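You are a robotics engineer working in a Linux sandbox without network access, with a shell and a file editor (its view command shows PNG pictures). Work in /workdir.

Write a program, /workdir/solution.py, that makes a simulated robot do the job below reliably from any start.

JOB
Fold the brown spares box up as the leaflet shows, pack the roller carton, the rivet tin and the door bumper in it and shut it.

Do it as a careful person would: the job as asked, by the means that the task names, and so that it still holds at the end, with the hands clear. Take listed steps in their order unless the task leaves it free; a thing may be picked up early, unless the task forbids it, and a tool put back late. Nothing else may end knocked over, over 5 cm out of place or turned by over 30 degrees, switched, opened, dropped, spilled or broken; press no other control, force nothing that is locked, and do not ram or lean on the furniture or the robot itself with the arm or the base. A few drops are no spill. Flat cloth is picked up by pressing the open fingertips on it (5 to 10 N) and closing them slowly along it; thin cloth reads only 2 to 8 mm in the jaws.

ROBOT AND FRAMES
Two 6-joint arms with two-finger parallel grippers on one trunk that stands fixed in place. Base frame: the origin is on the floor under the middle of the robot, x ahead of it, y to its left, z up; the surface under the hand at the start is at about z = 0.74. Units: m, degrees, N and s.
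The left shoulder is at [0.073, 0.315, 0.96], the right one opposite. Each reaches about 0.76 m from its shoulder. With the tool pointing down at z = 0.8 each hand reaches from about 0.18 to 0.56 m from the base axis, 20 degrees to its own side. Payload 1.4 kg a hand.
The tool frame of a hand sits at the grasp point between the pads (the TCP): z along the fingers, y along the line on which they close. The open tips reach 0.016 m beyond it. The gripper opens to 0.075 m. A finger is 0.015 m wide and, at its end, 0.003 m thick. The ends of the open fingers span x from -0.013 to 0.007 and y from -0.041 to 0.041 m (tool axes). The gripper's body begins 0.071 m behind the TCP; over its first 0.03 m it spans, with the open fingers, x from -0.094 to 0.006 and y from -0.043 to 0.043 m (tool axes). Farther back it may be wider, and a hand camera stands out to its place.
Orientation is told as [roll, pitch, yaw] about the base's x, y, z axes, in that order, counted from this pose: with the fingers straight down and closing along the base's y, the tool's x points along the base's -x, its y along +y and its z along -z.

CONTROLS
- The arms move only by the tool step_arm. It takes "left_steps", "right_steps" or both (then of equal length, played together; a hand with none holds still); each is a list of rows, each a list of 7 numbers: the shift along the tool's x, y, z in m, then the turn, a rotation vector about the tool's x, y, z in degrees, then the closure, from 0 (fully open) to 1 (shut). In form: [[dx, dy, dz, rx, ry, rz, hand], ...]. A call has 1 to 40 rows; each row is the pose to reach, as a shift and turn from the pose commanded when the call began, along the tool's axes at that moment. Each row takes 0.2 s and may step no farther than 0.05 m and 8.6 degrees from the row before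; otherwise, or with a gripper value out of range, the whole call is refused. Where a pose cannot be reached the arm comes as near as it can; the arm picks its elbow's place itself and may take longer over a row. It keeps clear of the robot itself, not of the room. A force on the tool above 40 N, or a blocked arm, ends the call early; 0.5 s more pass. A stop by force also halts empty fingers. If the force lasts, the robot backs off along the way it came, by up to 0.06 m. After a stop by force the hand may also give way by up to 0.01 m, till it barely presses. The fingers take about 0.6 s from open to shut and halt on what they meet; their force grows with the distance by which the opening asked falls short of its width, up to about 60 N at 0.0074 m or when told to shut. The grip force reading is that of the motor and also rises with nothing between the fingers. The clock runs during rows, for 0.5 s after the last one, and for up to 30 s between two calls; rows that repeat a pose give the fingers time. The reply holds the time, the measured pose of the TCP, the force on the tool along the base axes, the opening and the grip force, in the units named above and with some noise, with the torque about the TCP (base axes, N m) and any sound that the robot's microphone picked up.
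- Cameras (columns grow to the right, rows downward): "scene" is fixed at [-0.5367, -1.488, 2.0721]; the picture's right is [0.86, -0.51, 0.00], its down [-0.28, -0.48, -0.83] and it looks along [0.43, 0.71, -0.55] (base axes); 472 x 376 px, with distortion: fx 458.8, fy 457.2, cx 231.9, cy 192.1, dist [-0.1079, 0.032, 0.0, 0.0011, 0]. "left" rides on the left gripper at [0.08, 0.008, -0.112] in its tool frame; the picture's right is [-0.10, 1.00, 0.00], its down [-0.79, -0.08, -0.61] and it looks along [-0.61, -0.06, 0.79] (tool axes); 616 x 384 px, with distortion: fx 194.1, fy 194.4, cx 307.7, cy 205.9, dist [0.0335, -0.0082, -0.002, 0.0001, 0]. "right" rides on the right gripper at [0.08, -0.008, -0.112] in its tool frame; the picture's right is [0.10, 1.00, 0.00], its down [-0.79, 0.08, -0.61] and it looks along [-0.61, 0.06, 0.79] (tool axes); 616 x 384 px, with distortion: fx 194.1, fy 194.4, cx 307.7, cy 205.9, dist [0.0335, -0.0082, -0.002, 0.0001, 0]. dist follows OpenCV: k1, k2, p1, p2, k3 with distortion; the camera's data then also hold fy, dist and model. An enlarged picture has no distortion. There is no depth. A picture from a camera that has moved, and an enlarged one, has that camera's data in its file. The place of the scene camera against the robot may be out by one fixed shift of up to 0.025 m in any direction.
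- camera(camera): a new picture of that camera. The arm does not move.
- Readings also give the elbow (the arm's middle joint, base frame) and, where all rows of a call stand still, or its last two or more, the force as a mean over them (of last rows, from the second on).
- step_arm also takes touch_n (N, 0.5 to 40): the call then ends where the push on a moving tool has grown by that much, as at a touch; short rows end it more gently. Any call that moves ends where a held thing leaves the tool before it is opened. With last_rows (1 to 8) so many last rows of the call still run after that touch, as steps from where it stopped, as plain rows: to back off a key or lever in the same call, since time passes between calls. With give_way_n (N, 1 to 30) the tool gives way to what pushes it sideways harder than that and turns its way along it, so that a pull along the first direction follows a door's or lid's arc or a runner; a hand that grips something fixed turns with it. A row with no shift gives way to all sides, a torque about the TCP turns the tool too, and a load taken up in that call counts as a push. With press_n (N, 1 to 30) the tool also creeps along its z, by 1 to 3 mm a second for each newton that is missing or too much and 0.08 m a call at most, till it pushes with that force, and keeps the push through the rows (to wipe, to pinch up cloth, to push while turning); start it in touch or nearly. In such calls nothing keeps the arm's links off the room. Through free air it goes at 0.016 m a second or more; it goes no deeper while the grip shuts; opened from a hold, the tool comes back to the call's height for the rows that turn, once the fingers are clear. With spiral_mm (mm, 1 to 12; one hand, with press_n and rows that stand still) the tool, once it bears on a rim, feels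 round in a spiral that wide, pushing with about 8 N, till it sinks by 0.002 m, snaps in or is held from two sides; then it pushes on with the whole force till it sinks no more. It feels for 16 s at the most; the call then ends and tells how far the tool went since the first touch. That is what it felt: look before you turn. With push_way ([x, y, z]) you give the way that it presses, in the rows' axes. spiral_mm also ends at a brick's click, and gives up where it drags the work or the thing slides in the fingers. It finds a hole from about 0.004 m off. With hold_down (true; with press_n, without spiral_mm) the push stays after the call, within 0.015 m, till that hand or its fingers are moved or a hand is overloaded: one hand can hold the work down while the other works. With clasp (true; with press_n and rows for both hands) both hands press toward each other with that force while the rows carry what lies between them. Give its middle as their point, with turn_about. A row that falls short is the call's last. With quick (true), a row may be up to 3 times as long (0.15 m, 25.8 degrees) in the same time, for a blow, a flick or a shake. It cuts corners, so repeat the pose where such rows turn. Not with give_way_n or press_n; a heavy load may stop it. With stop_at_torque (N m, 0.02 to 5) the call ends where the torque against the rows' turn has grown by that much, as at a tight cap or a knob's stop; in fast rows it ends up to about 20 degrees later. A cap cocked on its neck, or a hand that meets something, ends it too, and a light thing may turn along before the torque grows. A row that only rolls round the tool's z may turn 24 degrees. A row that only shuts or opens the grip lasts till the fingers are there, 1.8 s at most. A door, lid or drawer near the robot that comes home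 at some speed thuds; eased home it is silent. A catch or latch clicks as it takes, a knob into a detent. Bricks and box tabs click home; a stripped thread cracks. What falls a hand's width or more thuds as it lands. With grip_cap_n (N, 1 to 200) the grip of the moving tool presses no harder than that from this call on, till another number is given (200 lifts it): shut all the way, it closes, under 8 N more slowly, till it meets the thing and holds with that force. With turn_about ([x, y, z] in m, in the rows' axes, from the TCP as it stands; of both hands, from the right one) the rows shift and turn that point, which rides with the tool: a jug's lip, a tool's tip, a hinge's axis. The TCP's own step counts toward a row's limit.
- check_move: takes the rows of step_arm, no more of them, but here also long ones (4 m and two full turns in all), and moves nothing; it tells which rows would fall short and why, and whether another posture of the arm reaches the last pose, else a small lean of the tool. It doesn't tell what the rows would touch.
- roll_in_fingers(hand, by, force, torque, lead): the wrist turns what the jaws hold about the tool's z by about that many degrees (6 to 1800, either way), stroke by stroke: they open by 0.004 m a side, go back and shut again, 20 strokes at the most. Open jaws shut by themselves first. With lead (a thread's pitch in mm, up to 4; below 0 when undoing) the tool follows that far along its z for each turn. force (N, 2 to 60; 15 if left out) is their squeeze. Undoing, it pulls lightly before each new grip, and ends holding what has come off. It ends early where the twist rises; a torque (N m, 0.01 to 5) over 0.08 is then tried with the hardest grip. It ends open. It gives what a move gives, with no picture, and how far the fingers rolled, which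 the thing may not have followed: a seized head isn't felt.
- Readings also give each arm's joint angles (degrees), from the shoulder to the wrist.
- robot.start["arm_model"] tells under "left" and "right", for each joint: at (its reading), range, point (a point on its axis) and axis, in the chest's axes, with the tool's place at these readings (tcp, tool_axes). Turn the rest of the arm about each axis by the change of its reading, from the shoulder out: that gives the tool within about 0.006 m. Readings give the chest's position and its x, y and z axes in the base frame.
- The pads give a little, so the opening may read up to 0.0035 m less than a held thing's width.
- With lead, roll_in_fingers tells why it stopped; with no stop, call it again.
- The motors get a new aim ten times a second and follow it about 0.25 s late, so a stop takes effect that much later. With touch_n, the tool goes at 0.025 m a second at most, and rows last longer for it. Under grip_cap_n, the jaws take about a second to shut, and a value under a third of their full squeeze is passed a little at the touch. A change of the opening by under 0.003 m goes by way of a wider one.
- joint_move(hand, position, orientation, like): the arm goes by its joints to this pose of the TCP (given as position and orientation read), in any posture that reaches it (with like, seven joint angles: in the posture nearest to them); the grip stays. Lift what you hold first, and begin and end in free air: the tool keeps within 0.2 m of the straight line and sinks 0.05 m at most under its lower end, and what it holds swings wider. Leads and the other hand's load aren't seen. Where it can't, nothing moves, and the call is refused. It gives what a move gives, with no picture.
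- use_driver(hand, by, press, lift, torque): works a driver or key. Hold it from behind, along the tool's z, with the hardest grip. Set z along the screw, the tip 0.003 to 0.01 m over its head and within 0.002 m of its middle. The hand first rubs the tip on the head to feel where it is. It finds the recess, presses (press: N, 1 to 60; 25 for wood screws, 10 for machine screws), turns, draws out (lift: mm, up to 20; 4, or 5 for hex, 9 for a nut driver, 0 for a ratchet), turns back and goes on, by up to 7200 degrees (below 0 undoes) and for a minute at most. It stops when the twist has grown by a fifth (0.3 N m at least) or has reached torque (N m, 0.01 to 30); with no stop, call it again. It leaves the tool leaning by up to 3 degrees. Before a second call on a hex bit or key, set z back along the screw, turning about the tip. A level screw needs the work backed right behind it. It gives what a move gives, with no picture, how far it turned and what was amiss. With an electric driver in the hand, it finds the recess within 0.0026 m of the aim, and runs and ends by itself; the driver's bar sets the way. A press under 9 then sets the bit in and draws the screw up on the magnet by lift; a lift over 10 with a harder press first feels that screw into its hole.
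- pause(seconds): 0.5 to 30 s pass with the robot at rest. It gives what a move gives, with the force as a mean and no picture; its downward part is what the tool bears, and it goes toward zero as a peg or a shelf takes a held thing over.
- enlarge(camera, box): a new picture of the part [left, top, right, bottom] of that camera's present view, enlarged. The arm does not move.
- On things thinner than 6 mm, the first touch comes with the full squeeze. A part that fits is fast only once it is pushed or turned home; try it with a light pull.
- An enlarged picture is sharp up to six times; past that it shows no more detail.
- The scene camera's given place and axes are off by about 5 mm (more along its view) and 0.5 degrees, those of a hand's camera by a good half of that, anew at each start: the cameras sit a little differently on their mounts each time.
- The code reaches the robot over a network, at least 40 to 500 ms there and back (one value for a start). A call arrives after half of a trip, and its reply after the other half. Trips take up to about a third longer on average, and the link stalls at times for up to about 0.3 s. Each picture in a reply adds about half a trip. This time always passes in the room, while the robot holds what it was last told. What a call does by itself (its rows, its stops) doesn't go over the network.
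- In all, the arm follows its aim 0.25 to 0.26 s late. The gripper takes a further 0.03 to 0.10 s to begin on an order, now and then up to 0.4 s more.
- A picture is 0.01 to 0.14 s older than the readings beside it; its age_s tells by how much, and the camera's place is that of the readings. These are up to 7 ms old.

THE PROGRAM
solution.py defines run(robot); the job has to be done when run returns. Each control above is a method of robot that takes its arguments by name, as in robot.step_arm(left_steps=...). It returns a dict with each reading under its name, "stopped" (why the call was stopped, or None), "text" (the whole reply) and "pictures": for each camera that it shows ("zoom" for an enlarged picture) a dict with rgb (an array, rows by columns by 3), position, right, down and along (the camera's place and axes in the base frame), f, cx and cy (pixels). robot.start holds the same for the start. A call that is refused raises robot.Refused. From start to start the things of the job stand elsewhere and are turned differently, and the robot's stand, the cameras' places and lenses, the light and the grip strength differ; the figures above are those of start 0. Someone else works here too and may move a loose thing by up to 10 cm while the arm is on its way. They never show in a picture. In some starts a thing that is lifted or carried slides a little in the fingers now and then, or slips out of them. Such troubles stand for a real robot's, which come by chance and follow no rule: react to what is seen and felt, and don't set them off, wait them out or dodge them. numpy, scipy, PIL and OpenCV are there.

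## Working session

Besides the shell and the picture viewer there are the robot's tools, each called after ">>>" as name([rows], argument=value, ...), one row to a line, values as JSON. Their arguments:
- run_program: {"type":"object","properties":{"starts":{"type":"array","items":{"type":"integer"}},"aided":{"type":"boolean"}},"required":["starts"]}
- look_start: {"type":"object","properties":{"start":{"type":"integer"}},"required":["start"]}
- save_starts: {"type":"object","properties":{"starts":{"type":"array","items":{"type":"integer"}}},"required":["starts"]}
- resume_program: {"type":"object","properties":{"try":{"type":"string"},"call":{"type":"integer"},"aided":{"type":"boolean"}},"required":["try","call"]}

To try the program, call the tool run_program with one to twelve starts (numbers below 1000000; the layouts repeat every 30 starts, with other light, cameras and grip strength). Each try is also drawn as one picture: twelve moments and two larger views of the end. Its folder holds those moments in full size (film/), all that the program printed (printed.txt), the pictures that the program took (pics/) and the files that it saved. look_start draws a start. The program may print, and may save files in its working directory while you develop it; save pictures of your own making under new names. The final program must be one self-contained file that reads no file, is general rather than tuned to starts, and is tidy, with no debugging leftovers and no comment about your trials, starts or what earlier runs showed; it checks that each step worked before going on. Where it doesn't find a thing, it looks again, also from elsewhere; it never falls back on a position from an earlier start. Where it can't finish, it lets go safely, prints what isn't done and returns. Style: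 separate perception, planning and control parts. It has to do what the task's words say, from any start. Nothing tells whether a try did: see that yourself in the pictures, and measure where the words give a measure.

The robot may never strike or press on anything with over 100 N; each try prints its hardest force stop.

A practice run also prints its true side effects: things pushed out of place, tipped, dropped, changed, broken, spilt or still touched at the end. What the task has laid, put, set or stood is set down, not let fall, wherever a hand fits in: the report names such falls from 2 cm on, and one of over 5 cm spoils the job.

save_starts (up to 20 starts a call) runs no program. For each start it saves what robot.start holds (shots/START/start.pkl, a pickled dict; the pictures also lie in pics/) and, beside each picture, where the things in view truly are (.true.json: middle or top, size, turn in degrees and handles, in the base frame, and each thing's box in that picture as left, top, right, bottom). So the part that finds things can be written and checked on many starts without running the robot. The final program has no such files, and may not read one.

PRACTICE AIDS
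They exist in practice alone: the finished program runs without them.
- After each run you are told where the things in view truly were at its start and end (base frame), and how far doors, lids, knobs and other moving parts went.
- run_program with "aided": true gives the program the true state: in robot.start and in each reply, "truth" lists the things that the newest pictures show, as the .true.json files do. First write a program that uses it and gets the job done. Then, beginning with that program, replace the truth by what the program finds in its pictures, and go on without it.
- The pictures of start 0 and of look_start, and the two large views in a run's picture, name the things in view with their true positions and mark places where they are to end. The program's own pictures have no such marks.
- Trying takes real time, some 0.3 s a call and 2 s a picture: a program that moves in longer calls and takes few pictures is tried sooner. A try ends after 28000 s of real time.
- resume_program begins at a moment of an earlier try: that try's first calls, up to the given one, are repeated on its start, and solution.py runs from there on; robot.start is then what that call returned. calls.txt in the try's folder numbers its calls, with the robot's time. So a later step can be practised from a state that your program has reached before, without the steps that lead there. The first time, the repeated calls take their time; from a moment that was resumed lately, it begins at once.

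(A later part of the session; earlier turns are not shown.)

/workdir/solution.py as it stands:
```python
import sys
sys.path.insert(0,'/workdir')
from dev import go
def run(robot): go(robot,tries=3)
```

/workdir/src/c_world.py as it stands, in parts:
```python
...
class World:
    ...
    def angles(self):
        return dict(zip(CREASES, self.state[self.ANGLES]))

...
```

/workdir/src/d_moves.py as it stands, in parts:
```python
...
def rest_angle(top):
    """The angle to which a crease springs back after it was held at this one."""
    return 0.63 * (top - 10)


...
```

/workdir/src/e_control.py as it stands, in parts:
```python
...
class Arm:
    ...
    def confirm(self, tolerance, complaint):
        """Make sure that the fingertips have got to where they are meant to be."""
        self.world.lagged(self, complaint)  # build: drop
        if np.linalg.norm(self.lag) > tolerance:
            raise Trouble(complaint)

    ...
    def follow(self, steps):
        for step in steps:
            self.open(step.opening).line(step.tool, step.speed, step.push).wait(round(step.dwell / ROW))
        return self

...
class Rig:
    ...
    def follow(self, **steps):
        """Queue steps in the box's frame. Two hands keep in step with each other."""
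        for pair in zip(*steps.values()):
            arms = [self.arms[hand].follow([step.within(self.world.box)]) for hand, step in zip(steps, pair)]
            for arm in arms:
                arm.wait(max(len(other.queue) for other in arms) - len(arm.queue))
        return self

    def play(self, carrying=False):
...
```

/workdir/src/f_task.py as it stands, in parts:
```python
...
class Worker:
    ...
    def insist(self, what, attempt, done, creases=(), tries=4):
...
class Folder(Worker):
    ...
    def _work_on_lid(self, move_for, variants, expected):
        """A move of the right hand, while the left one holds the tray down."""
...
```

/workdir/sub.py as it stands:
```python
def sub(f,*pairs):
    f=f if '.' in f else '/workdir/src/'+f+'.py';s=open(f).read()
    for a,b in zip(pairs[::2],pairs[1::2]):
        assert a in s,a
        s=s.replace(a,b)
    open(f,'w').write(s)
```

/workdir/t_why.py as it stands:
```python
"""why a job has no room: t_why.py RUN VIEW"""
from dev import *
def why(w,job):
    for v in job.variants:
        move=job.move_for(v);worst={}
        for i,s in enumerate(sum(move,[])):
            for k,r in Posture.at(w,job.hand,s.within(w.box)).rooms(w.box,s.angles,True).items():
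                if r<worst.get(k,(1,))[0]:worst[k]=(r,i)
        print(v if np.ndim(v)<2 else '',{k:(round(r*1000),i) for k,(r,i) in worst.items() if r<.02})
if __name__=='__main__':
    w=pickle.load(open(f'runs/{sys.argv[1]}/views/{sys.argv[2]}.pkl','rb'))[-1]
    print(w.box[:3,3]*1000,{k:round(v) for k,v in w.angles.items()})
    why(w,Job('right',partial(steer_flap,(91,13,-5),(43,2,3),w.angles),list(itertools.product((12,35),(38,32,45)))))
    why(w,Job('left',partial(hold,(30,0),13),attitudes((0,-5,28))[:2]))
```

```bash
cd /workdir && for s in 62 64 65 66 67 68 70 73 77 80; do grep -E "^[0-9]+ l -?[0-9]+ (4|5)[0-9] (5|6)[0-9] op 0 ln 2" runs/079_start$s/trace.txt | tail -1 | cut -d'|' -f1; done | tr '\n' ';'; python - <<'E'
from sub import sub
sub('f_task','''        slacks, top = (0, 25, 35, 45), 151
        attempt = partial(self._work_on_lid, partial(twist_wing, crease, top), slacks, {crease: rest_angle(top)})
        self.insist(f"folding the {crease}", attempt, lambda: self.world.angles[crease] > 80, ["back", crease])
''','''        slacks, tops = (0, 25, 35, 45), itertools.cycle((151, 146))

        def attempt():
            top = next(tops)
            self._work_on_lid(partial(twist_wing, crease, top), slacks, {crease: rest_angle(top)})

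        self.insist(f"folding the {crease}", attempt, lambda: self.world.angles[crease] > 78, ["back", crease])
''')
E
sed -n 60,172p src/a_geometry.py; cat build.py
```

```text
319 l -1 43 50 op 0 ln 25 ;349 l 0 47 50 op 0 ln 24 ;329 l 0 43 50 op 0 ln 24 ;319 l 0 44 50 op 0 ln 24 ;338 l -1 46 50 op 0 ln 24 ;346 l 0 45 50 op 0 ln 25 ;337 l 1 46 50 op 0 ln 25 ;def apply(frame, points):
    return np.asarray(points) @ frame[:3, :3].T + frame[:3, 3]


def about(point, vector):
    """The motion that turns by a rotation vector about a point."""
    turn = rot(vector)
    return pose(point - turn @ point, turn)


def blend(a, b, share):
    turn = rot(rotvec(inverse(a) @ b) * share)
    return pose(a[:3, 3] + (b[:3, 3] - a[:3, 3]) * share, a[:3, :3] @ turn)


def difference(a, b):
    """How far two poses are apart, and by how much they are turned against each other."""
    return np.linalg.norm((a - b)[:3, 3]), np.linalg.norm(rotvec(inverse(a) @ b))


def other_hand(hand):
    return HANDS[hand == "left"]


def heading(vector):
    return np.degrees(np.arctan2(vector[1], vector[0]))


# ======================================================================================
# Model of the box. Its frame lies on the table under the middle of the floor panel,
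# y towards the front wall, z up. Outlines are those of the flat blank, in mm.
# ======================================================================================

BOARD = 2.8 * MM


class Panel:
    """A rigid piece of the blank that hangs on its parent by a crease."""

    def __init__(self, parent, pivot, outward, outline):
        self.parent = parent
        self.pivot = np.append(mm(*pivot), BOARD / 2)
        self.outward = np.asarray(outward, float)
        self.axis = np.cross(self.outward, Z)
        self.outline = np.array(outline, float) * MM
        if cv2.contourArea(self.outline.astype(np.float32), oriented=True) < 0:
            self.outline = self.outline[::-1]


def _blank():
    def both(half):
        return half + [(-x, y) for x, y in reversed(half)]

    def mirrored(points, sx, sy=1):
        return [(sx * x, sy * y) for x, y in points]

    side = [(91.5, -73), (144, -73), (144, 73), (91.5, 73)]
    ear = [(94.6, 73), (142.4, 73), (142.4, 113.5), (132.5, 133), (94.6, 133)]
    wing = [(87, 136), (95, 137.5), (106, 144), (116, 157), (124, 170), (132, 186),
            (132, 249.5), (87, 267.5)]
    inner = [(88.3, 136.3), (85.5, 186), (68, 186), (67, 189), (35, 189), (34, 186)]
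    panels = {
        "floor": Panel(None, (0, 0), Y, both([(91.5, -76.5), (91.5, 76.5)])),
        "front": Panel("floor", (0, 76.5), Y, both([(91, 76.5), (93, 84), (93, 129)])),
        "top": Panel("front", (0, 129), Y, both([(88.5, 129), (88.3, 136.3)])),
        "inner": Panel("top", (0, 136.3), Y, both(inner)),
        "back": Panel("floor", (0, -76.5), -Y, both([(91.5, -76.5), (91.5, -130)])),
        "lid": Panel("back", (0, -130), -Y, both([(87, -130), (87, -273)])),
        "flap": Panel("lid", (0, -273), -Y, both([(83, -273), (71, -318)])),
    }
    for tag, s in (("+", 1), ("-", -1)):
        panels["side" + tag] = Panel("floor", (s * 91.5, 0), s * X, mirrored(side, s))
        panels["front ear" + tag] = Panel("side" + tag, (s * 118.5, 73), Y, mirrored(ear, s))
        panels["back ear" + tag] = Panel("side" + tag, (s * 118.5, -73), -Y, mirrored(ear, s, -1))
        panels["wing" + tag] = Panel("lid", (s * 87, -201.5), s * X, mirrored(wing, s, -1))
    return panels


PANELS = _blank()
CREASES = [name for name, panel in PANELS.items() if panel.parent]


def fold(angles):
    """For each panel, the motion that takes it from the flat blank to these crease angles."""
    frames = {"floor": np.eye(4)}
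    for name in CREASES:
        panel = PANELS[name]
        frames[name] = frames[panel.parent] @ about(panel.pivot, panel.axis * angles.get(name, 0.0))
    return frames


def inside_outline(outline, points):
    x, y = points[:, :1], points[:, 1:2]
    (x0, y0), (x1, y1) = outline.T, np.roll(outline, -1, 0).T
    crossing = x0 + (y - y0) * (x1 - x0) / np.where(y1 == y0, 1.0, y1 - y0)
    return (((y0 > y) != (y1 > y)) & (x < crossing)).sum(1) % 2 == 1


def first_hit(frames, eye, targets):
    """Where the rays from the eye first meet the board: 1 is at the target, inf is nowhere."""
    nearest = np.full(len(targets), np.inf)
    for name, panel in PANELS.items():
        back = inverse(frames[name])
        start = apply(back, eye)
        ways = apply(back, targets) - start
        share = (BOARD / 2 - start[2]) / np.where(ways[:, 2] == 0, 1e-12, ways[:, 2])
        hit = (share > 0) & inside_outline(panel.outline, start + ways * share[:, None])
        nearest = np.where(hit, np.minimum(nearest, share), nearest)
    return nearest


PANEL_BLOCKS = np.array([[[*panel.outline.min(0), 0], [*panel.outline.max(0), BOARD]]
                         for panel in PANELS.values()])
"""concatenates src/ into one self-contained file: python build.py [out]"""
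import re,sys
HEAD='''"""Folds the brown spares box, packs three things in it and shuts it.

Parts, in this order: geometry and models, perception, planning, control, and the task itself.
"""

import itertools
import re
from contextlib import suppress
from functools import partial

import cv2
import numpy as np
from scipy.optimize import least_squares
from scipy.spatial.distance import cdist
from scipy.spatial.transform import Rotation
'''
parts=[]
for n in 'a_geometry b_arm c_vision c_world c_things d_plan d_moves e_control f_task'.split():
    out=[]
    for l in open(f'/workdir/src/{n}.py'):
        if '# build: drop' in l:continue
        if re.match(r'(import|from) ',l):assert l in HEAD,l;continue
        out.append(l)
    parts.append(''.join(out).strip('\n'))
text=HEAD+'\n'+'\n\n\n'.join(parts)+'\n';compile(text,'solution.py','exec')
open(sys.argv[1] if sys.argv[1:] else '/workdir/solution.py','w').write(text);print(text.count('\n'),'lines')
```

```bash
cd /workdir && sed -i 's/^from contextlib import suppress$/from collections import namedtuple\nfrom contextlib import suppress/' build.py && python - <<'E'
from sub import sub
sub('f_task','''            rig.play()
            rig.follow(**away).play()''','''            rig.play()
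            self.left.confirm(13 * MM, "the lid did not go home")
            rig.follow(**away).play()''')
E
python build.py && cp solution.py old/solution_080.py && timeout 200 python dry.py 29 && (nohup python dry.py $(seq 0 28) > d1.txt 2>&1 &)
```

```text
2492 lines
folding the wing+: the hands have no room to work
29 cpu 40 s 573 calls 218 pics 116 {'sliding the box': 4} {}
```

>>> run_program(starts=[89,108,111,112,113,114,115,116,117,118,106,105])

```text
start 89: the program ran to its end; ended at 847 s after 375 calls; force stops 0; side effects: none; picture: runs/080_start89/film.png
truly, at the start (base frame, m): brown spares box middle [0.364, -0.069, 0.741], turned 173.0 degrees; roller carton middle [0.438, 0.257, 0.751], turned 17.0 degrees; brown spares box inside top [0.364, -0.07, 0.743], turned 173.0 degrees; rivet tin middle [0.244, 0.129, 0.75], turned -16.0 degrees; door bumper middle [0.317, -0.451, 0.75], turned 31.0 degrees; brown spares box right front ear middle [0.26, 0.048, 0.741], turned to -0.0 degrees (shut 90.0, open 0.0); brown spares box wall top middle [0.381, 0.064, 0.741], turned to -0.0 degrees (shut 90.0, open 0.0); brown spares box front wall middle [0.378, 0.034, 0.741], turned to -0.0 degrees (shut 90.0, open 0.0); brown spares box inner wall middle [0.385, 0.093, 0.741], turned to -0.0 degrees (shut 90.0, open 0.0); brown spares box right side middle [0.247, -0.054, 0.741], turned to 0.0 degrees (shut 90.0, open 0.0); brown spares box right back ear middle [0.234, -0.155, 0.741], turned to 0.0 degrees (shut 90.0, open 0.0); brown spares box back wall middle [0.351, -0.171, 0.741], turned to -0.0 degrees (shut 90.0, open 0.0); brown spares box right lid wing middle [0.232, -0.258, 0.741], turned to 0.0 degrees (shut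 90.0, open 0.0); brown spares box lid middle [0.339, -0.268, 0.741], turned to 0.0 degrees (shut 90.0, open 0.0); brown spares box left front ear middle [0.495, 0.018, 0.741], turned to -0.0 degrees (shut 90.0, open 0.0); brown spares box left side middle [0.482, -0.084, 0.741], turned to 0.0 degrees (shut 90.0, open 0.0)
truly, at the end (base frame, m): brown spares box middle [0.355, -0.032, 0.742], turned 180.0 degrees; roller carton middle [0.438, 0.257, 0.751], turned 17.0 degrees; brown spares box inside top [0.355, -0.033, 0.743], turned 180.0 degrees; rivet tin middle [0.349, 0.327, 0.75], turned -122.0 degrees; door bumper middle [0.53, 0.334, 0.75], turned -1.0 degrees; brown spares box lid flap middle [0.352, -0.326, 0.742], turned to 0.2 degrees (shut 90.0, open 0.0); brown spares box lid middle [0.353, -0.233, 0.742], turned to -0.1 degrees (shut 90.0, open 0.0); brown spares box right lid wing middle [0.246, -0.235, 0.742], turned to 0.2 degrees (shut 90.0, open 0.0); brown spares box left lid wing middle [0.46, -0.237, 0.742], turned to 0.1 degrees (shut 90.0, open 0.0); brown spares box inner wall middle [0.356, 0.13, 0.747], turned to 6.1 degrees (shut 90.0, open 0.0); brown spares box back wall middle [0.354, -0.135, 0.742], turned to 0.0 degrees (shut 90.0, open 0.0); brown spares box right back ear middle [0.236, -0.133, 0.742], turned to 0.2 degrees (shut 90.0, open 0.0); brown spares box wall top middle [0.356, 0.101, 0.742], turned to 3.9 degrees (shut 90.0, open 0.0); brown spares box left back ear middle [0.472, -0.135, 0.742], turned to 1.0 degrees (shut 90.0, open 0.0); brown spares box front wall middle [0.356, 0.072, 0.742], turned to 0.2 degrees (shut 90.0, open 0.0); brown spares box right front ear middle [0.237, 0.072, 0.742], turned to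 0.3 degrees (shut 90.0, open 0.0)
truly, parts that move: brown spares box right front ear turns from 90 (shut) to 0 (open) degrees: -0 at the start, -0 to 0.4 on the way, 0.3 at the end; brown spares box wall top turns from 90 (shut) to 0 (open) degrees: -0 at the start, -0 to 15.6 on the way, 3.9 at the end; brown spares box front wall turns from 90 (shut) to 0 (open) degrees: -0 at the start, -0.3 to 0.6 on the way, 0.2 at the end; brown spares box inner wall turns from 90 (shut) to 0 (open) degrees: -0 at the start, -0 to 24.3 on the way, 6.1 at the end; brown spares box right side turns from 90 (shut) to 0 (open) degrees: 0 at the start, 0 to 0.2 on the way, 0.2 at the end; brown spares box right back ear turns from 90 (shut) to 0 (open) degrees: 0 at the start, 0 to 0.2 on the way, 0.2 at the end; brown spares box back wall turns from 90 (shut) to 0 (open) degrees: -0 at the start, -0.1 to 0.2 on the way, 0 at the end; brown spares box right lid wing turns from 90 (shut) to 0 (open) degrees: 0 at the start, 0 to 0.2 on the way, 0.2 at the end
folding the side+: lifting the edge of the side+ did not work
lifting the edge of the side+: the hands have no room to work
folding the side+: lifting the edge of the side+ did not work
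lifting the edge of the side+: the hands have no room to work
folding the side+: lifting the edge of the side+ did not work
folding the side+: lifting the edge of the side+ did not work
Stopped: folding the side+ did not work. Not done: fold the sides, fold the ears, lock the front wall, raise the back wall, fold the lid's wings, fold the lid's flap, pack the roller carton, pack the rivet tin, pack the door bumper, shut the box.

start 108: the program ran to its end; ended at 1043 s after 372 calls; force stops 0; side effects: none; picture: runs/080_start108/film.png
truly, at the start (base frame, m): brown spares box middle [0.423, -0.131, 0.741], turned -22.0 degrees; roller carton middle [0.364, 0.248, 0.751], turned -15.0 degrees; brown spares box inside top [0.424, -0.13, 0.743], turned -22.0 degrees; rivet tin middle [0.495, 0.286, 0.75], turned -4.0 degrees; door bumper middle [0.376, -0.396, 0.75], turned -160.0 degrees; brown spares box left side middle [0.314, -0.086, 0.741], turned to -0.0 degrees (shut 90.0, open 0.0); brown spares box left front ear middle [0.275, -0.181, 0.741], turned to -0.0 degrees (shut 90.0, open 0.0); brown spares box front wall middle [0.384, -0.227, 0.741], turned to -0.0 degrees (shut 90.0, open 0.0); brown spares box left back ear middle [0.353, 0.008, 0.741], turned to 0.0 degrees (shut 90.0, open 0.0); brown spares box wall top middle [0.373, -0.254, 0.741], turned to -0.0 degrees (shut 90.0, open 0.0); brown spares box inner wall middle [0.362, -0.282, 0.741], turned to -0.0 degrees (shut 90.0, open 0.0); brown spares box left lid wing middle [0.401, 0.099, 0.741], turned to 0.0 degrees (shut 90.0, open 0.0); brown spares box back wall middle [0.462, -0.036, 0.741], turned to -0.0 degrees (shut 90.0, open 0.0); brown spares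 box right side middle [0.533, -0.176, 0.741], turned to -0.0 degrees (shut 90.0, open 0.0); brown spares box right front ear middle [0.494, -0.271, 0.741], turned to -0.0 degrees (shut 90.0, open 0.0); brown spares box lid middle [0.499, 0.055, 0.741], turned to 0.0 degrees (shut 90.0, open 0.0)
truly, at the end (base frame, m): brown spares box wall top middle [0.351, -0.278, 0.795], turned to 82.8 degrees (shut 90.0, open 0.0); brown spares box inner wall middle [0.351, -0.275, 0.769], turned to 97.5 degrees (shut 90.0, open 0.0); brown spares box front wall middle [0.35, -0.281, 0.768], turned to 89.6 degrees (shut 90.0, open 0.0); brown spares box lid middle [0.36, -0.199, 0.791], turned to 93.7 degrees (shut 90.0, open 0.0); brown spares box lid flap middle [0.352, -0.271, 0.766], turned to 85.0 degrees (shut 90.0, open 0.0); brown spares box left lid wing middle [0.273, -0.191, 0.771], turned to 88.1 degrees (shut 90.0, open 0.0); brown spares box left side middle [0.269, -0.194, 0.768], turned to 89.6 degrees (shut 90.0, open 0.0); brown spares box right side middle [0.451, -0.216, 0.768], turned to 89.6 degrees (shut 90.0, open 0.0); brown spares box back wall middle [0.369, -0.128, 0.768], turned to 88.9 degrees (shut 90.0, open 0.0); grey care caddy middle [0.455, 0.591, 0.756], turned -90.0 degrees; leaflet middle [0.715, -0.098, 0.885], turned -90.0 degrees
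truly, parts that move: brown spares box left side turns from 90 (shut) to 0 (open) degrees: -0 at the start, -0 to 135.7 on the way, 89.6 at the end; brown spares box left front ear turns from 90 (shut) to 0 (open) degrees: -0 at the start, -2.6 to 134.2 on the way, 89.6 at the end; brown spares box front wall turns from 90 (shut) to 0 (open) degrees: -0 at the start, -0.2 to 94.3 on the way, 89.6 at the end; brown spares box left back ear turns from 90 (shut) to 0 (open) degrees: 0 at the start, -2.6 to 152.1 on the way, 90.2 at the end; brown spares box wall top turns from 90 (shut) to 0 (open) degrees: -0 at the start, -0 to 96.3 on the way, 82.8 at the end; brown spares box inner wall turns from 90 (shut) to 0 (open) degrees: -0 at the start, -0.3 to 101.9 on the way, 97.5 at the end; brown spares box left lid wing turns from 90 (shut) to 0 (open) degrees: 0 at the start, 0 to 146.6 on the way, 88.1 at the end; brown spares box back wall turns from 90 (shut) to 0 (open) degrees: -0 at the start, -0.8 to 90.5 on the way, 88.9 at the end
raising the back wall: a move was cut short (left hand out of reach, approached as far as the arm can: row 7 (row 7: the arm would meet the other arm; short by 0.003 m and 1.0 degrees))
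raising the back wall: the hands have no room to work
The box is folded, packed and shut.

start 111: the program ran to its end; ended at 983 s after 382 calls; force stops 0; side effects: none; picture: runs/080_start111/film.png
truly, at the start (base frame, m): brown spares box middle [0.451, -0.051, 0.741], turned 179.0 degrees; roller carton middle [0.547, 0.227, 0.751], turned -30.0 degrees; brown spares box inside top [0.451, -0.053, 0.743], turned 179.0 degrees; rivet tin middle [0.37, 0.222, 0.75], turned 114.0 degrees; door bumper middle [0.461, -0.438, 0.75], turned 27.0 degrees; brown spares box right front ear middle [0.334, 0.053, 0.741], turned to -0.0 degrees (shut 90.0, open 0.0); brown spares box wall top middle [0.453, 0.082, 0.741], turned to -0.0 degrees (shut 90.0, open 0.0); brown spares box inner wall middle [0.453, 0.112, 0.741], turned to -0.0 degrees (shut 90.0, open 0.0); brown spares box front wall middle [0.452, 0.052, 0.741], turned to -0.0 degrees (shut 90.0, open 0.0); brown spares box right side middle [0.333, -0.049, 0.741], turned to 0.0 degrees (shut 90.0, open 0.0); brown spares box right back ear middle [0.332, -0.152, 0.741], turned to 0.0 degrees (shut 90.0, open 0.0); brown spares box right lid wing middle [0.342, -0.254, 0.741], turned to 0.0 degrees (shut 90.0, open 0.0); brown spares box back wall middle [0.45, -0.154, 0.741], turned to -0.0 degrees (shut 90.0, open 0.0); brown spares box left front ear middle [0.57, 0.05, 0.741], turned to -0.0 degrees (shut 90.0, open 0.0); brown spares box lid middle [0.449, -0.252, 0.741], turned to 0.0 degrees (shut 90.0, open 0.0); brown spares box left side middle [0.569, -0.052, 0.741], turned to 0.0 degrees (shut 90.0, open 0.0)
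truly, at the end (base frame, m): brown spares box wall top middle [0.374, 0.149, 0.795], turned to 80.3 degrees (shut 90.0, open 0.0); brown spares box front wall middle [0.374, 0.152, 0.768], turned to 89.5 degrees (shut 90.0, open 0.0); brown spares box inner wall middle [0.374, 0.145, 0.77], turned to 98.8 degrees (shut 90.0, open 0.0); brown spares box lid flap middle [0.374, 0.14, 0.766], turned to 85.3 degrees (shut 90.0, open 0.0); brown spares box lid middle [0.374, 0.068, 0.791], turned to 94.5 degrees (shut 90.0, open 0.0); brown spares box right side middle [0.283, 0.074, 0.768], turned to 89.7 degrees (shut 90.0, open 0.0); brown spares box right lid wing middle [0.287, 0.07, 0.771], turned to 88.1 degrees (shut 90.0, open 0.0); brown spares box left side middle [0.466, 0.076, 0.768], turned to 89.7 degrees (shut 90.0, open 0.0); brown spares box back wall middle [0.375, -0.002, 0.768], turned to 88.1 degrees (shut 90.0, open 0.0); grey care caddy middle [0.455, 0.591, 0.756], turned -90.0 degrees; leaflet middle [0.713, -0.11, 0.885], turned -91.0 degrees
truly, parts that move: brown spares box right front ear turns from 90 (shut) to 0 (open) degrees: -0 at the start, -2.6 to 134.5 on the way, 89.6 at the end; brown spares box wall top turns from 90 (shut) to 0 (open) degrees: -0 at the start, -0 to 96.8 on the way, 80.3 at the end; brown spares box inner wall turns from 90 (shut) to 0 (open) degrees: -0 at the start, -0 to 107.2 on the way, 98.8 at the end; brown spares box front wall turns from 90 (shut) to 0 (open) degrees: -0 at the start, -0.2 to 94.5 on the way, 89.5 at the end; brown spares box right side turns from 90 (shut) to 0 (open) degrees: 0 at the start, 0 to 135.7 on the way, 89.7 at the end; brown spares box right back ear turns from 90 (shut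) to 0 (open) degrees: 0 at the start, -2.5 to 151.3 on the way, 90.2 at the end; brown spares box right lid wing turns from 90 (shut) to 0 (open) degrees: 0 at the start, 0 to 147.4 on the way, 88.1 at the end; brown spares box back wall turns from 90 (shut) to 0 (open) degrees: -0 at the start, -0.7 to 90.5 on the way, 88.1 at the end
The box is folded, packed and shut.

start 112: the program ran to its end; ended at 1049 s after 343 calls; force stops 0; side effects: none; picture: runs/080_start112/film.png
truly, at the start (base frame, m): brown spares box middle [0.473, -0.009, 0.741], turned 178.0 degrees; roller carton middle [0.45, 0.348, 0.751], turned 79.0 degrees; brown spares box inside top [0.472, -0.01, 0.743], turned 178.0 degrees; rivet tin middle [0.642, 0.382, 0.75], turned -172.0 degrees; door bumper middle [0.428, -0.397, 0.75], turned -164.0 degrees; brown spares box right back ear middle [0.351, -0.107, 0.741], turned to 0.0 degrees (shut 90.0, open 0.0); brown spares box right side middle [0.354, -0.005, 0.741], turned to 0.0 degrees (shut 90.0, open 0.0); brown spares box right front ear middle [0.358, 0.098, 0.741], turned to -0.0 degrees (shut 90.0, open 0.0); brown spares box right lid wing middle [0.358, -0.209, 0.741], turned to 0.0 degrees (shut 90.0, open 0.0); brown spares box inner wall middle [0.478, 0.154, 0.741], turned to -0.0 degrees (shut 90.0, open 0.0); brown spares box wall top middle [0.477, 0.124, 0.741], turned to -0.0 degrees (shut 90.0, open 0.0); brown spares box front wall middle [0.476, 0.095, 0.741], turned to -0.0 degrees (shut 90.0, open 0.0); brown spares box back wall middle [0.469, -0.112, 0.741], turned to -0.0 degrees (shut 90.0, open 0.0); brown spares box lid middle [0.466, -0.21, 0.741], turned to 0.0 degrees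 (shut 90.0, open 0.0); brown spares box lid flap middle [0.462, -0.303, 0.741], turned to 0.0 degrees (shut 90.0, open 0.0); brown spares box left front ear middle [0.594, 0.09, 0.741], turned to -0.0 degrees (shut 90.0, open 0.0)
truly, at the end (base frame, m): brown spares box wall top middle [0.382, 0.153, 0.795], turned to 80.3 degrees (shut 90.0, open 0.0); brown spares box front wall middle [0.382, 0.157, 0.768], turned to 89.6 degrees (shut 90.0, open 0.0); brown spares box inner wall middle [0.382, 0.15, 0.77], turned to 98.8 degrees (shut 90.0, open 0.0); brown spares box lid flap middle [0.382, 0.146, 0.766], turned to 87.4 degrees (shut 90.0, open 0.0); brown spares box lid middle [0.383, 0.075, 0.791], turned to 92.8 degrees (shut 90.0, open 0.0); brown spares box right lid wing middle [0.295, 0.076, 0.771], turned to 88.1 degrees (shut 90.0, open 0.0); brown spares box right side middle [0.291, 0.079, 0.768], turned to 89.5 degrees (shut 90.0, open 0.0); brown spares box left side middle [0.475, 0.081, 0.768], turned to 89.5 degrees (shut 90.0, open 0.0); brown spares box back wall middle [0.384, 0.003, 0.768], turned to 89.9 degrees (shut 90.0, open 0.0); strike plunger middle [0.375, -0.645, 0.745], turned -87.0 degrees
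truly, parts that move: brown spares box right back ear turns from 90 (shut) to 0 (open) degrees: 0 at the start, -5.4 to 150.7 on the way, 89.6 at the end; brown spares box right side turns from 90 (shut) to 0 (open) degrees: 0 at the start, 0 to 137.3 on the way, 89.5 at the end; brown spares box right front ear turns from 90 (shut) to 0 (open) degrees: -0 at the start, -5.4 to 134.1 on the way, 89.6 at the end; brown spares box right lid wing turns from 90 (shut) to 0 (open) degrees: 0 at the start, 0 to 147.6 on the way, 88.1 at the end; brown spares box inner wall turns from 90 (shut) to 0 (open) degrees: -0 at the start, -0 to 108.5 on the way, 98.8 at the end; brown spares box wall top turns from 90 (shut) to 0 (open) degrees: -0 at the start, -0 to 97.1 on the way, 80.3 at the end; brown spares box front wall turns from 90 (shut) to 0 (open) degrees: -0 at the start, -0.2 to 94.3 on the way, 89.6 at the end; brown spares box back wall turns from 90 (shut) to 0 (open) degrees: -0 at the start, -1.8 to 90.5 on the way, 89.9 at the end
moving the rivet tin aside: the grip missed
The box is folded, packed and shut.

start 113: the program ran to its end; ended at 927 s after 341 calls; force stops 0; side effects: none; picture: runs/080_start113/film.png
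truly, at the start (base frame, m): brown spares box middle [0.317, -0.162, 0.741], turned -161.0 degrees; roller carton middle [0.335, 0.123, 0.751], turned -13.0 degrees; brown spares box inside top [0.318, -0.163, 0.743], turned -161.0 degrees; rivet tin middle [0.28, 0.221, 0.75], turned 109.0 degrees; door bumper middle [0.308, -0.559, 0.75], turned 65.0 degrees; brown spares box lid middle [0.384, -0.352, 0.741], turned to 0.0 degrees (shut 90.0, open 0.0); brown spares box inner wall middle [0.264, -0.008, 0.741], turned to -0.0 degrees (shut 90.0, open 0.0); brown spares box right lid wing middle [0.284, -0.39, 0.741], turned to 0.0 degrees (shut 90.0, open 0.0); brown spares box wall top middle [0.274, -0.036, 0.741], turned to -0.0 degrees (shut 90.0, open 0.0); brown spares box lid flap middle [0.414, -0.44, 0.741], turned to 0.0 degrees (shut 90.0, open 0.0); brown spares box front wall middle [0.283, -0.064, 0.741], turned to -0.0 degrees (shut 90.0, open 0.0); brown spares box back wall middle [0.351, -0.259, 0.741], turned to -0.0 degrees (shut 90.0, open 0.0); brown spares box left lid wing middle [0.486, -0.319, 0.741], turned to 0.0 degrees (shut 90.0, open 0.0); brown spares box left front ear middle [0.395, -0.026, 0.741], turned to -0.0 degrees (shut 90.0, open 0.0); brown spares box right back ear middle [0.24, -0.297, 0.741], turned to 0.0 degrees (shut 90.0, open 0.0); brown spares box right front ear middle [0.172, -0.104, 0.741], turned to -0.0 degrees (shut 90.0, open 0.0)
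truly, at the end (base frame, m): brown spares box wall top middle [0.348, 0.15, 0.795], turned to 82.5 degrees (shut 90.0, open 0.0); brown spares box front wall middle [0.348, 0.153, 0.768], turned to 89.6 degrees (shut 90.0, open 0.0); brown spares box inner wall middle [0.348, 0.147, 0.769], turned to 97.8 degrees (shut 90.0, open 0.0); brown spares box right front ear middle [0.286, 0.15, 0.768], turned to 89.6 degrees (shut 90.0, open 0.0); brown spares box lid flap middle [0.348, 0.142, 0.766], turned to 83.8 degrees (shut 90.0, open 0.0); brown spares box lid middle [0.348, 0.069, 0.791], turned to 94.7 degrees (shut 90.0, open 0.0); brown spares box right side middle [0.257, 0.076, 0.768], turned to 89.7 degrees (shut 90.0, open 0.0); brown spares box right lid wing middle [0.261, 0.072, 0.771], turned to 88.1 degrees (shut 90.0, open 0.0); brown spares box left side middle [0.44, 0.077, 0.768], turned to 89.7 degrees (shut 90.0, open 0.0); grey care caddy middle [0.355, 0.491, 0.756], turned -90.0 degrees; leaflet middle [0.6, -0.138, 0.885], turned -90.0 degrees; brown spares box back wall middle [0.349, -0.001, 0.768], turned to 88.0 degrees (shut 90.0, open 0.0)
truly, parts that move: brown spares box lid turns from 90 (shut) to 0 (open) degrees: 0 at the start, -2.7 to 94.7 on the way, 94.7 at the end; brown spares box inner wall turns from 90 (shut) to 0 (open) degrees: -0 at the start, -0 to 103.9 on the way, 97.8 at the end; brown spares box right lid wing turns from 90 (shut) to 0 (open) degrees: 0 at the start, 0 to 146.9 on the way, 88.1 at the end; brown spares box wall top turns from 90 (shut) to 0 (open) degrees: -0 at the start, -0 to 97.1 on the way, 82.5 at the end; brown spares box lid flap turns from 90 (shut) to 0 (open) degrees: 0 at the start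, -2.2 to 102.7 on the way, 83.8 at the end; brown spares box front wall turns from 90 (shut) to 0 (open) degrees: -0 at the start, -0.2 to 94.4 on the way, 89.6 at the end; brown spares box back wall turns from 90 (shut) to 0 (open) degrees: -0 at the start, -0.8 to 90.5 on the way, 88 at the end; brown spares box left lid wing turns from 90 (shut) to 0 (open) degrees: 0 at the start, 0 to 131.6 on the way, 88.1 at the end
The box is folded, packed and shut.

start 114: the program ran to its end; ended at 995 s after 379 calls; force stops 0; side effects: none; picture: runs/080_start114/film.png
truly, at the start (base frame, m): brown spares box middle [0.443, 0.001, 0.741], turned -176.0 degrees; roller carton middle [0.434, 0.289, 0.751], turned -118.0 degrees; brown spares box inside top [0.443, 0.0, 0.743], turned -176.0 degrees; rivet tin middle [0.554, 0.323, 0.75], turned -109.0 degrees; door bumper middle [0.408, -0.417, 0.75], turned 85.0 degrees; brown spares box right back ear middle [0.332, -0.109, 0.741], turned to 0.0 degrees (shut 90.0, open 0.0); brown spares box right lid wing middle [0.35, -0.21, 0.741], turned to 0.0 degrees (shut 90.0, open 0.0); brown spares box inner wall middle [0.433, 0.164, 0.741], turned to -0.0 degrees (shut 90.0, open 0.0); brown spares box right front ear middle [0.319, 0.096, 0.741], turned to -0.0 degrees (shut 90.0, open 0.0); brown spares box right side middle [0.325, -0.006, 0.741], turned to 0.0 degrees (shut 90.0, open 0.0); brown spares box wall top middle [0.435, 0.134, 0.741], turned to -0.0 degrees (shut 90.0, open 0.0); brown spares box front wall middle [0.437, 0.104, 0.741], turned to -0.0 degrees (shut 90.0, open 0.0); brown spares box back wall middle [0.45, -0.102, 0.741], turned to -0.0 degrees (shut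 90.0, open 0.0); brown spares box lid middle [0.457, -0.2, 0.741], turned to 0.0 degrees (shut 90.0, open 0.0); brown spares box lid flap middle [0.463, -0.293, 0.741], turned to 0.0 degrees (shut 90.0, open 0.0); brown spares box left front ear middle [0.554, 0.111, 0.741], turned to -0.0 degrees (shut 90.0, open 0.0)
truly, at the end (base frame, m): brown spares box wall top middle [0.37, 0.148, 0.795], turned to 80.4 degrees (shut 90.0, open 0.0); brown spares box front wall middle [0.37, 0.151, 0.768], turned to 89.5 degrees (shut 90.0, open 0.0); brown spares box inner wall middle [0.37, 0.144, 0.77], turned to 98.7 degrees (shut 90.0, open 0.0); brown spares box lid flap middle [0.37, 0.14, 0.766], turned to 85.7 degrees (shut 90.0, open 0.0); brown spares box lid middle [0.37, 0.068, 0.791], turned to 94.2 degrees (shut 90.0, open 0.0); brown spares box right side middle [0.278, 0.074, 0.768], turned to 89.7 degrees (shut 90.0, open 0.0); brown spares box right lid wing middle [0.282, 0.07, 0.771], turned to 88.1 degrees (shut 90.0, open 0.0); brown spares box left side middle [0.461, 0.074, 0.768], turned to 89.7 degrees (shut 90.0, open 0.0); brown spares box back wall middle [0.37, -0.003, 0.768], turned to 88.4 degrees (shut 90.0, open 0.0); strike plunger middle [0.375, -0.645, 0.745], turned -87.0 degrees
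truly, parts that move: brown spares box right back ear turns from 90 (shut) to 0 (open) degrees: 0 at the start, -2 to 152 on the way, 90.4 at the end; brown spares box right lid wing turns from 90 (shut) to 0 (open) degrees: 0 at the start, 0 to 146.9 on the way, 88.1 at the end; brown spares box inner wall turns from 90 (shut) to 0 (open) degrees: -0 at the start, -0 to 107.4 on the way, 98.7 at the end; brown spares box right front ear turns from 90 (shut) to 0 (open) degrees: -0 at the start, -2 to 134.3 on the way, 89.6 at the end; brown spares box right side turns from 90 (shut) to 0 (open) degrees: 0 at the start, 0 to 135.4 on the way, 89.7 at the end; brown spares box wall top turns from 90 (shut) to 0 (open) degrees: -0 at the start, -0 to 96.9 on the way, 80.4 at the end; brown spares box front wall turns from 90 (shut) to 0 (open) degrees: -0 at the start, -0.2 to 94.6 on the way, 89.5 at the end; brown spares box back wall turns from 90 (shut) to 0 (open) degrees: -0 at the start, -0.9 to 90.5 on the way, 88.4 at the end
The box is folded, packed and shut.

start 115: the program ran to its end; ended at 957 s after 369 calls; force stops 0; side effects: none; picture: runs/080_start115/film.png
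truly, at the start (base frame, m): brown spares box middle [0.446, -0.089, 0.741], turned 152.0 degrees; roller carton middle [0.343, 0.204, 0.751], turned 69.0 degrees; brown spares box inside top [0.445, -0.09, 0.743], turned 152.0 degrees; rivet tin middle [0.507, 0.201, 0.75], turned 64.0 degrees; door bumper middle [0.403, -0.511, 0.75], turned 9.0 degrees; brown spares box back wall middle [0.398, -0.18, 0.741], turned to -0.0 degrees (shut 90.0, open 0.0); brown spares box lid middle [0.352, -0.267, 0.741], turned to -0.0 degrees (shut 90.0, open 0.0); brown spares box right front ear middle [0.389, 0.057, 0.741], turned to -0.0 degrees (shut 90.0, open 0.0); brown spares box right lid wing middle [0.256, -0.22, 0.741], turned to 0.0 degrees (shut 90.0, open 0.0); brown spares box right side middle [0.341, -0.034, 0.741], turned to 0.0 degrees (shut 90.0, open 0.0); brown spares box right back ear middle [0.293, -0.125, 0.741], turned to 0.0 degrees (shut 90.0, open 0.0); brown spares box left lid wing middle [0.445, -0.32, 0.741], turned to 0.0 degrees (shut 90.0, open 0.0); brown spares box left back ear middle [0.502, -0.234, 0.741], turned to 0.0 degrees (shut 90.0, open 0.0); brown spares box lid flap middle [0.309, -0.35, 0.741], turned to 0.0 degrees (shut 90.0, open 0.0); brown spares box front wall middle [0.494, 0.003, 0.741], turned to -0.0 degrees (shut 90.0, open 0.0); brown spares box left side middle [0.55, -0.144, 0.741], turned to -0.0 degrees (shut 90.0, open 0.0)
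truly, at the end (base frame, m): brown spares box wall top middle [0.365, 0.141, 0.795], turned to 80.7 degrees (shut 90.0, open 0.0); brown spares box front wall middle [0.365, 0.145, 0.768], turned to 89.6 degrees (shut 90.0, open 0.0); brown spares box inner wall middle [0.365, 0.138, 0.769], turned to 98.9 degrees (shut 90.0, open 0.0); brown spares box lid flap middle [0.365, 0.134, 0.766], turned to 86.1 degrees (shut 90.0, open 0.0); brown spares box lid middle [0.366, 0.062, 0.791], turned to 93.5 degrees (shut 90.0, open 0.0); brown spares box right side middle [0.274, 0.067, 0.768], turned to 89.7 degrees (shut 90.0, open 0.0); brown spares box right lid wing middle [0.278, 0.064, 0.771], turned to 88.1 degrees (shut 90.0, open 0.0); brown spares box left side middle [0.458, 0.069, 0.768], turned to 89.7 degrees (shut 90.0, open 0.0); grey care caddy middle [0.455, 0.491, 0.756], turned -90.0 degrees; brown spares box back wall middle [0.367, -0.009, 0.768], turned to 89.2 degrees (shut 90.0, open 0.0); leaflet middle [0.705, -0.18, 0.885], turned -93.0 degrees
truly, parts that move: brown spares box back wall turns from 90 (shut) to 0 (open) degrees: -0 at the start, -1 to 90.5 on the way, 89.2 at the end; brown spares box lid turns from 90 (shut) to 0 (open) degrees: -0 at the start, -1.4 to 93.5 on the way, 93.5 at the end; brown spares box right front ear turns from 90 (shut) to 0 (open) degrees: -0 at the start, -2.9 to 134.1 on the way, 89.6 at the end; brown spares box right lid wing turns from 90 (shut) to 0 (open) degrees: 0 at the start, 0 to 147.8 on the way, 88.1 at the end; brown spares box right side turns from 90 (shut) to 0 (open) degrees: 0 at the start, 0 to 135.9 on the way, 89.7 at the end; brown spares box right back ear turns from 90 (shut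) to 0 (open) degrees: 0 at the start, -2.9 to 151.6 on the way, 90.7 at the end; brown spares box left lid wing turns from 90 (shut) to 0 (open) degrees: 0 at the start, 0 to 124.5 on the way, 88.1 at the end; brown spares box left back ear turns from 90 (shut) to 0 (open) degrees: 0 at the start, -4.2 to 151.7 on the way, 90.7 at the end
The box is folded, packed and shut.

start 116: the program ran to its end; ended at 897 s after 355 calls; force stops 0; side effects: none; picture: runs/080_start116/film.png
truly, at the start (base frame, m): brown spares box middle [0.314, -0.112, 0.741], turned 178.0 degrees; roller carton middle [0.38, 0.159, 0.751], turned 49.0 degrees; brown spares box inside top [0.314, -0.113, 0.743], turned 178.0 degrees; rivet tin middle [0.564, 0.236, 0.75], turned 179.0 degrees; door bumper middle [0.345, -0.556, 0.75], turned -97.0 degrees; brown spares box back wall middle [0.31, -0.215, 0.741], turned to -0.0 degrees (shut 90.0, open 0.0); brown spares box lid middle [0.306, -0.313, 0.741], turned to 0.0 degrees (shut 90.0, open 0.0); brown spares box left back ear middle [0.428, -0.219, 0.741], turned to 0.0 degrees (shut 90.0, open 0.0); brown spares box left lid wing middle [0.413, -0.32, 0.741], turned to 0.0 degrees (shut 90.0, open 0.0); brown spares box wall top middle [0.319, 0.021, 0.741], turned to -0.0 degrees (shut 90.0, open 0.0); brown spares box inner wall middle [0.32, 0.051, 0.741], turned to -0.0 degrees (shut 90.0, open 0.0); brown spares box right back ear middle [0.192, -0.21, 0.741], turned to 0.0 degrees (shut 90.0, open 0.0); brown spares box front wall middle [0.318, -0.009, 0.741], turned to -0.0 degrees (shut 90.0, open 0.0); brown spares box right front ear middle [0.2, -0.005, 0.741], turned to -0.0 degrees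 (shut 90.0, open 0.0); brown spares box right lid wing middle [0.199, -0.312, 0.741], turned to 0.0 degrees (shut 90.0, open 0.0); brown spares box left side middle [0.432, -0.116, 0.741], turned to -0.0 degrees (shut 90.0, open 0.0)
truly, at the end (base frame, m): brown spares box wall top middle [0.349, 0.149, 0.795], turned to 81.4 degrees (shut 90.0, open 0.0); brown spares box front wall middle [0.349, 0.153, 0.768], turned to 89.6 degrees (shut 90.0, open 0.0); brown spares box inner wall middle [0.349, 0.146, 0.769], turned to 98.5 degrees (shut 90.0, open 0.0); brown spares box right front ear middle [0.287, 0.149, 0.768], turned to 89.6 degrees (shut 90.0, open 0.0); brown spares box lid flap middle [0.349, 0.141, 0.766], turned to 84.1 degrees (shut 90.0, open 0.0); brown spares box lid middle [0.349, 0.069, 0.791], turned to 94.7 degrees (shut 90.0, open 0.0); brown spares box right side middle [0.258, 0.076, 0.768], turned to 89.7 degrees (shut 90.0, open 0.0); brown spares box right lid wing middle [0.262, 0.071, 0.771], turned to 88.1 degrees (shut 90.0, open 0.0); brown spares box left side middle [0.441, 0.076, 0.768], turned to 89.7 degrees (shut 90.0, open 0.0); leaflet middle [0.602, -0.123, 0.885], turned -91.0 degrees; brown spares box back wall middle [0.349, -0.002, 0.768], turned to 87.9 degrees (shut 90.0, open 0.0); grey care caddy middle [0.355, 0.541, 0.756], turned -90.0 degrees
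truly, parts that move: brown spares box back wall turns from 90 (shut) to 0 (open) degrees: -0 at the start, -1.5 to 90.5 on the way, 87.9 at the end; brown spares box lid turns from 90 (shut) to 0 (open) degrees: 0 at the start, -2.6 to 94.7 on the way, 94.7 at the end; brown spares box left back ear turns from 90 (shut) to 0 (open) degrees: 0 at the start, -3.7 to 151.2 on the way, 90 at the end; brown spares box left lid wing turns from 90 (shut) to 0 (open) degrees: 0 at the start, 0 to 131.2 on the way, 88.1 at the end; brown spares box wall top turns from 90 (shut) to 0 (open) degrees: -0 at the start, -0 to 96.8 on the way, 81.4 at the end; brown spares box inner wall turns from 90 (shut) to 0 (open) degrees: -0 at the start, -0 to 101.3 on the way, 98.5 at the end; brown spares box right back ear turns from 90 (shut) to 0 (open) degrees: 0 at the start, -3 to 151.2 on the way, 90 at the end; brown spares box front wall turns from 90 (shut) to 0 (open) degrees: -0 at the start, -0.2 to 94.6 on the way, 89.6 at the end
The box is folded, packed and shut.

start 117: the program ran to its end; ended at 1020 s after 320 calls; force stops 0; side effects: none; picture: runs/080_start117/film.png
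truly, at the start (base frame, m): brown spares box middle [0.32, 0.006, 0.741], turned 174.0 degrees; roller carton middle [0.273, 0.268, 0.751], turned 130.0 degrees; brown spares box inside top [0.32, 0.005, 0.743], turned 174.0 degrees; rivet tin middle [0.463, 0.252, 0.75], turned 6.0 degrees; door bumper middle [0.459, -0.371, 0.75], turned 15.0 degrees; brown spares box inner wall middle [0.336, 0.168, 0.741], turned to -0.0 degrees (shut 90.0, open 0.0); brown spares box wall top middle [0.333, 0.139, 0.741], turned to -0.0 degrees (shut 90.0, open 0.0); brown spares box front wall middle [0.33, 0.109, 0.741], turned to -0.0 degrees (shut 90.0, open 0.0); brown spares box left front ear middle [0.447, 0.096, 0.741], turned to -0.0 degrees (shut 90.0, open 0.0); brown spares box right front ear middle [0.213, 0.12, 0.741], turned to -0.0 degrees (shut 90.0, open 0.0); brown spares box back wall middle [0.309, -0.097, 0.741], turned to -0.0 degrees (shut 90.0, open 0.0); brown spares box right back ear middle [0.192, -0.084, 0.741], turned to 0.0 degrees (shut 90.0, open 0.0); brown spares box left side middle [0.437, -0.006, 0.741], turned to 0.0 degrees (shut 90.0, open 0.0); brown spares box lid middle [0.3, -0.194, 0.741], turned to 0.0 degrees (shut 90.0, open 0.0); brown spares box right side middle [0.202, 0.018, 0.741], turned to -0.0 degrees (shut 90.0, open 0.0); brown spares box right lid wing middle [0.193, -0.187, 0.741], turned to 0.0 degrees (shut 90.0, open 0.0)
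truly, at the end (base frame, m): brown spares box wall top middle [0.357, 0.145, 0.795], turned to 80.7 degrees (shut 90.0, open 0.0); brown spares box front wall middle [0.357, 0.149, 0.768], turned to 89.5 degrees (shut 90.0, open 0.0); brown spares box inner wall middle [0.357, 0.142, 0.769], turned to 98.5 degrees (shut 90.0, open 0.0); brown spares box lid flap middle [0.357, 0.138, 0.766], turned to 86.2 degrees (shut 90.0, open 0.0); brown spares box lid middle [0.357, 0.066, 0.791], turned to 93.8 degrees (shut 90.0, open 0.0); brown spares box right side middle [0.265, 0.072, 0.768], turned to 89.6 degrees (shut 90.0, open 0.0); brown spares box right lid wing middle [0.269, 0.068, 0.771], turned to 88.1 degrees (shut 90.0, open 0.0); brown spares box left side middle [0.449, 0.072, 0.768], turned to 89.6 degrees (shut 90.0, open 0.0); brown spares box back wall middle [0.357, -0.005, 0.768], turned to 88.9 degrees (shut 90.0, open 0.0); leaflet middle [0.607, -0.071, 0.885], turned -87.0 degrees; grey care caddy middle [0.355, 0.591, 0.756], turned -90.0 degrees
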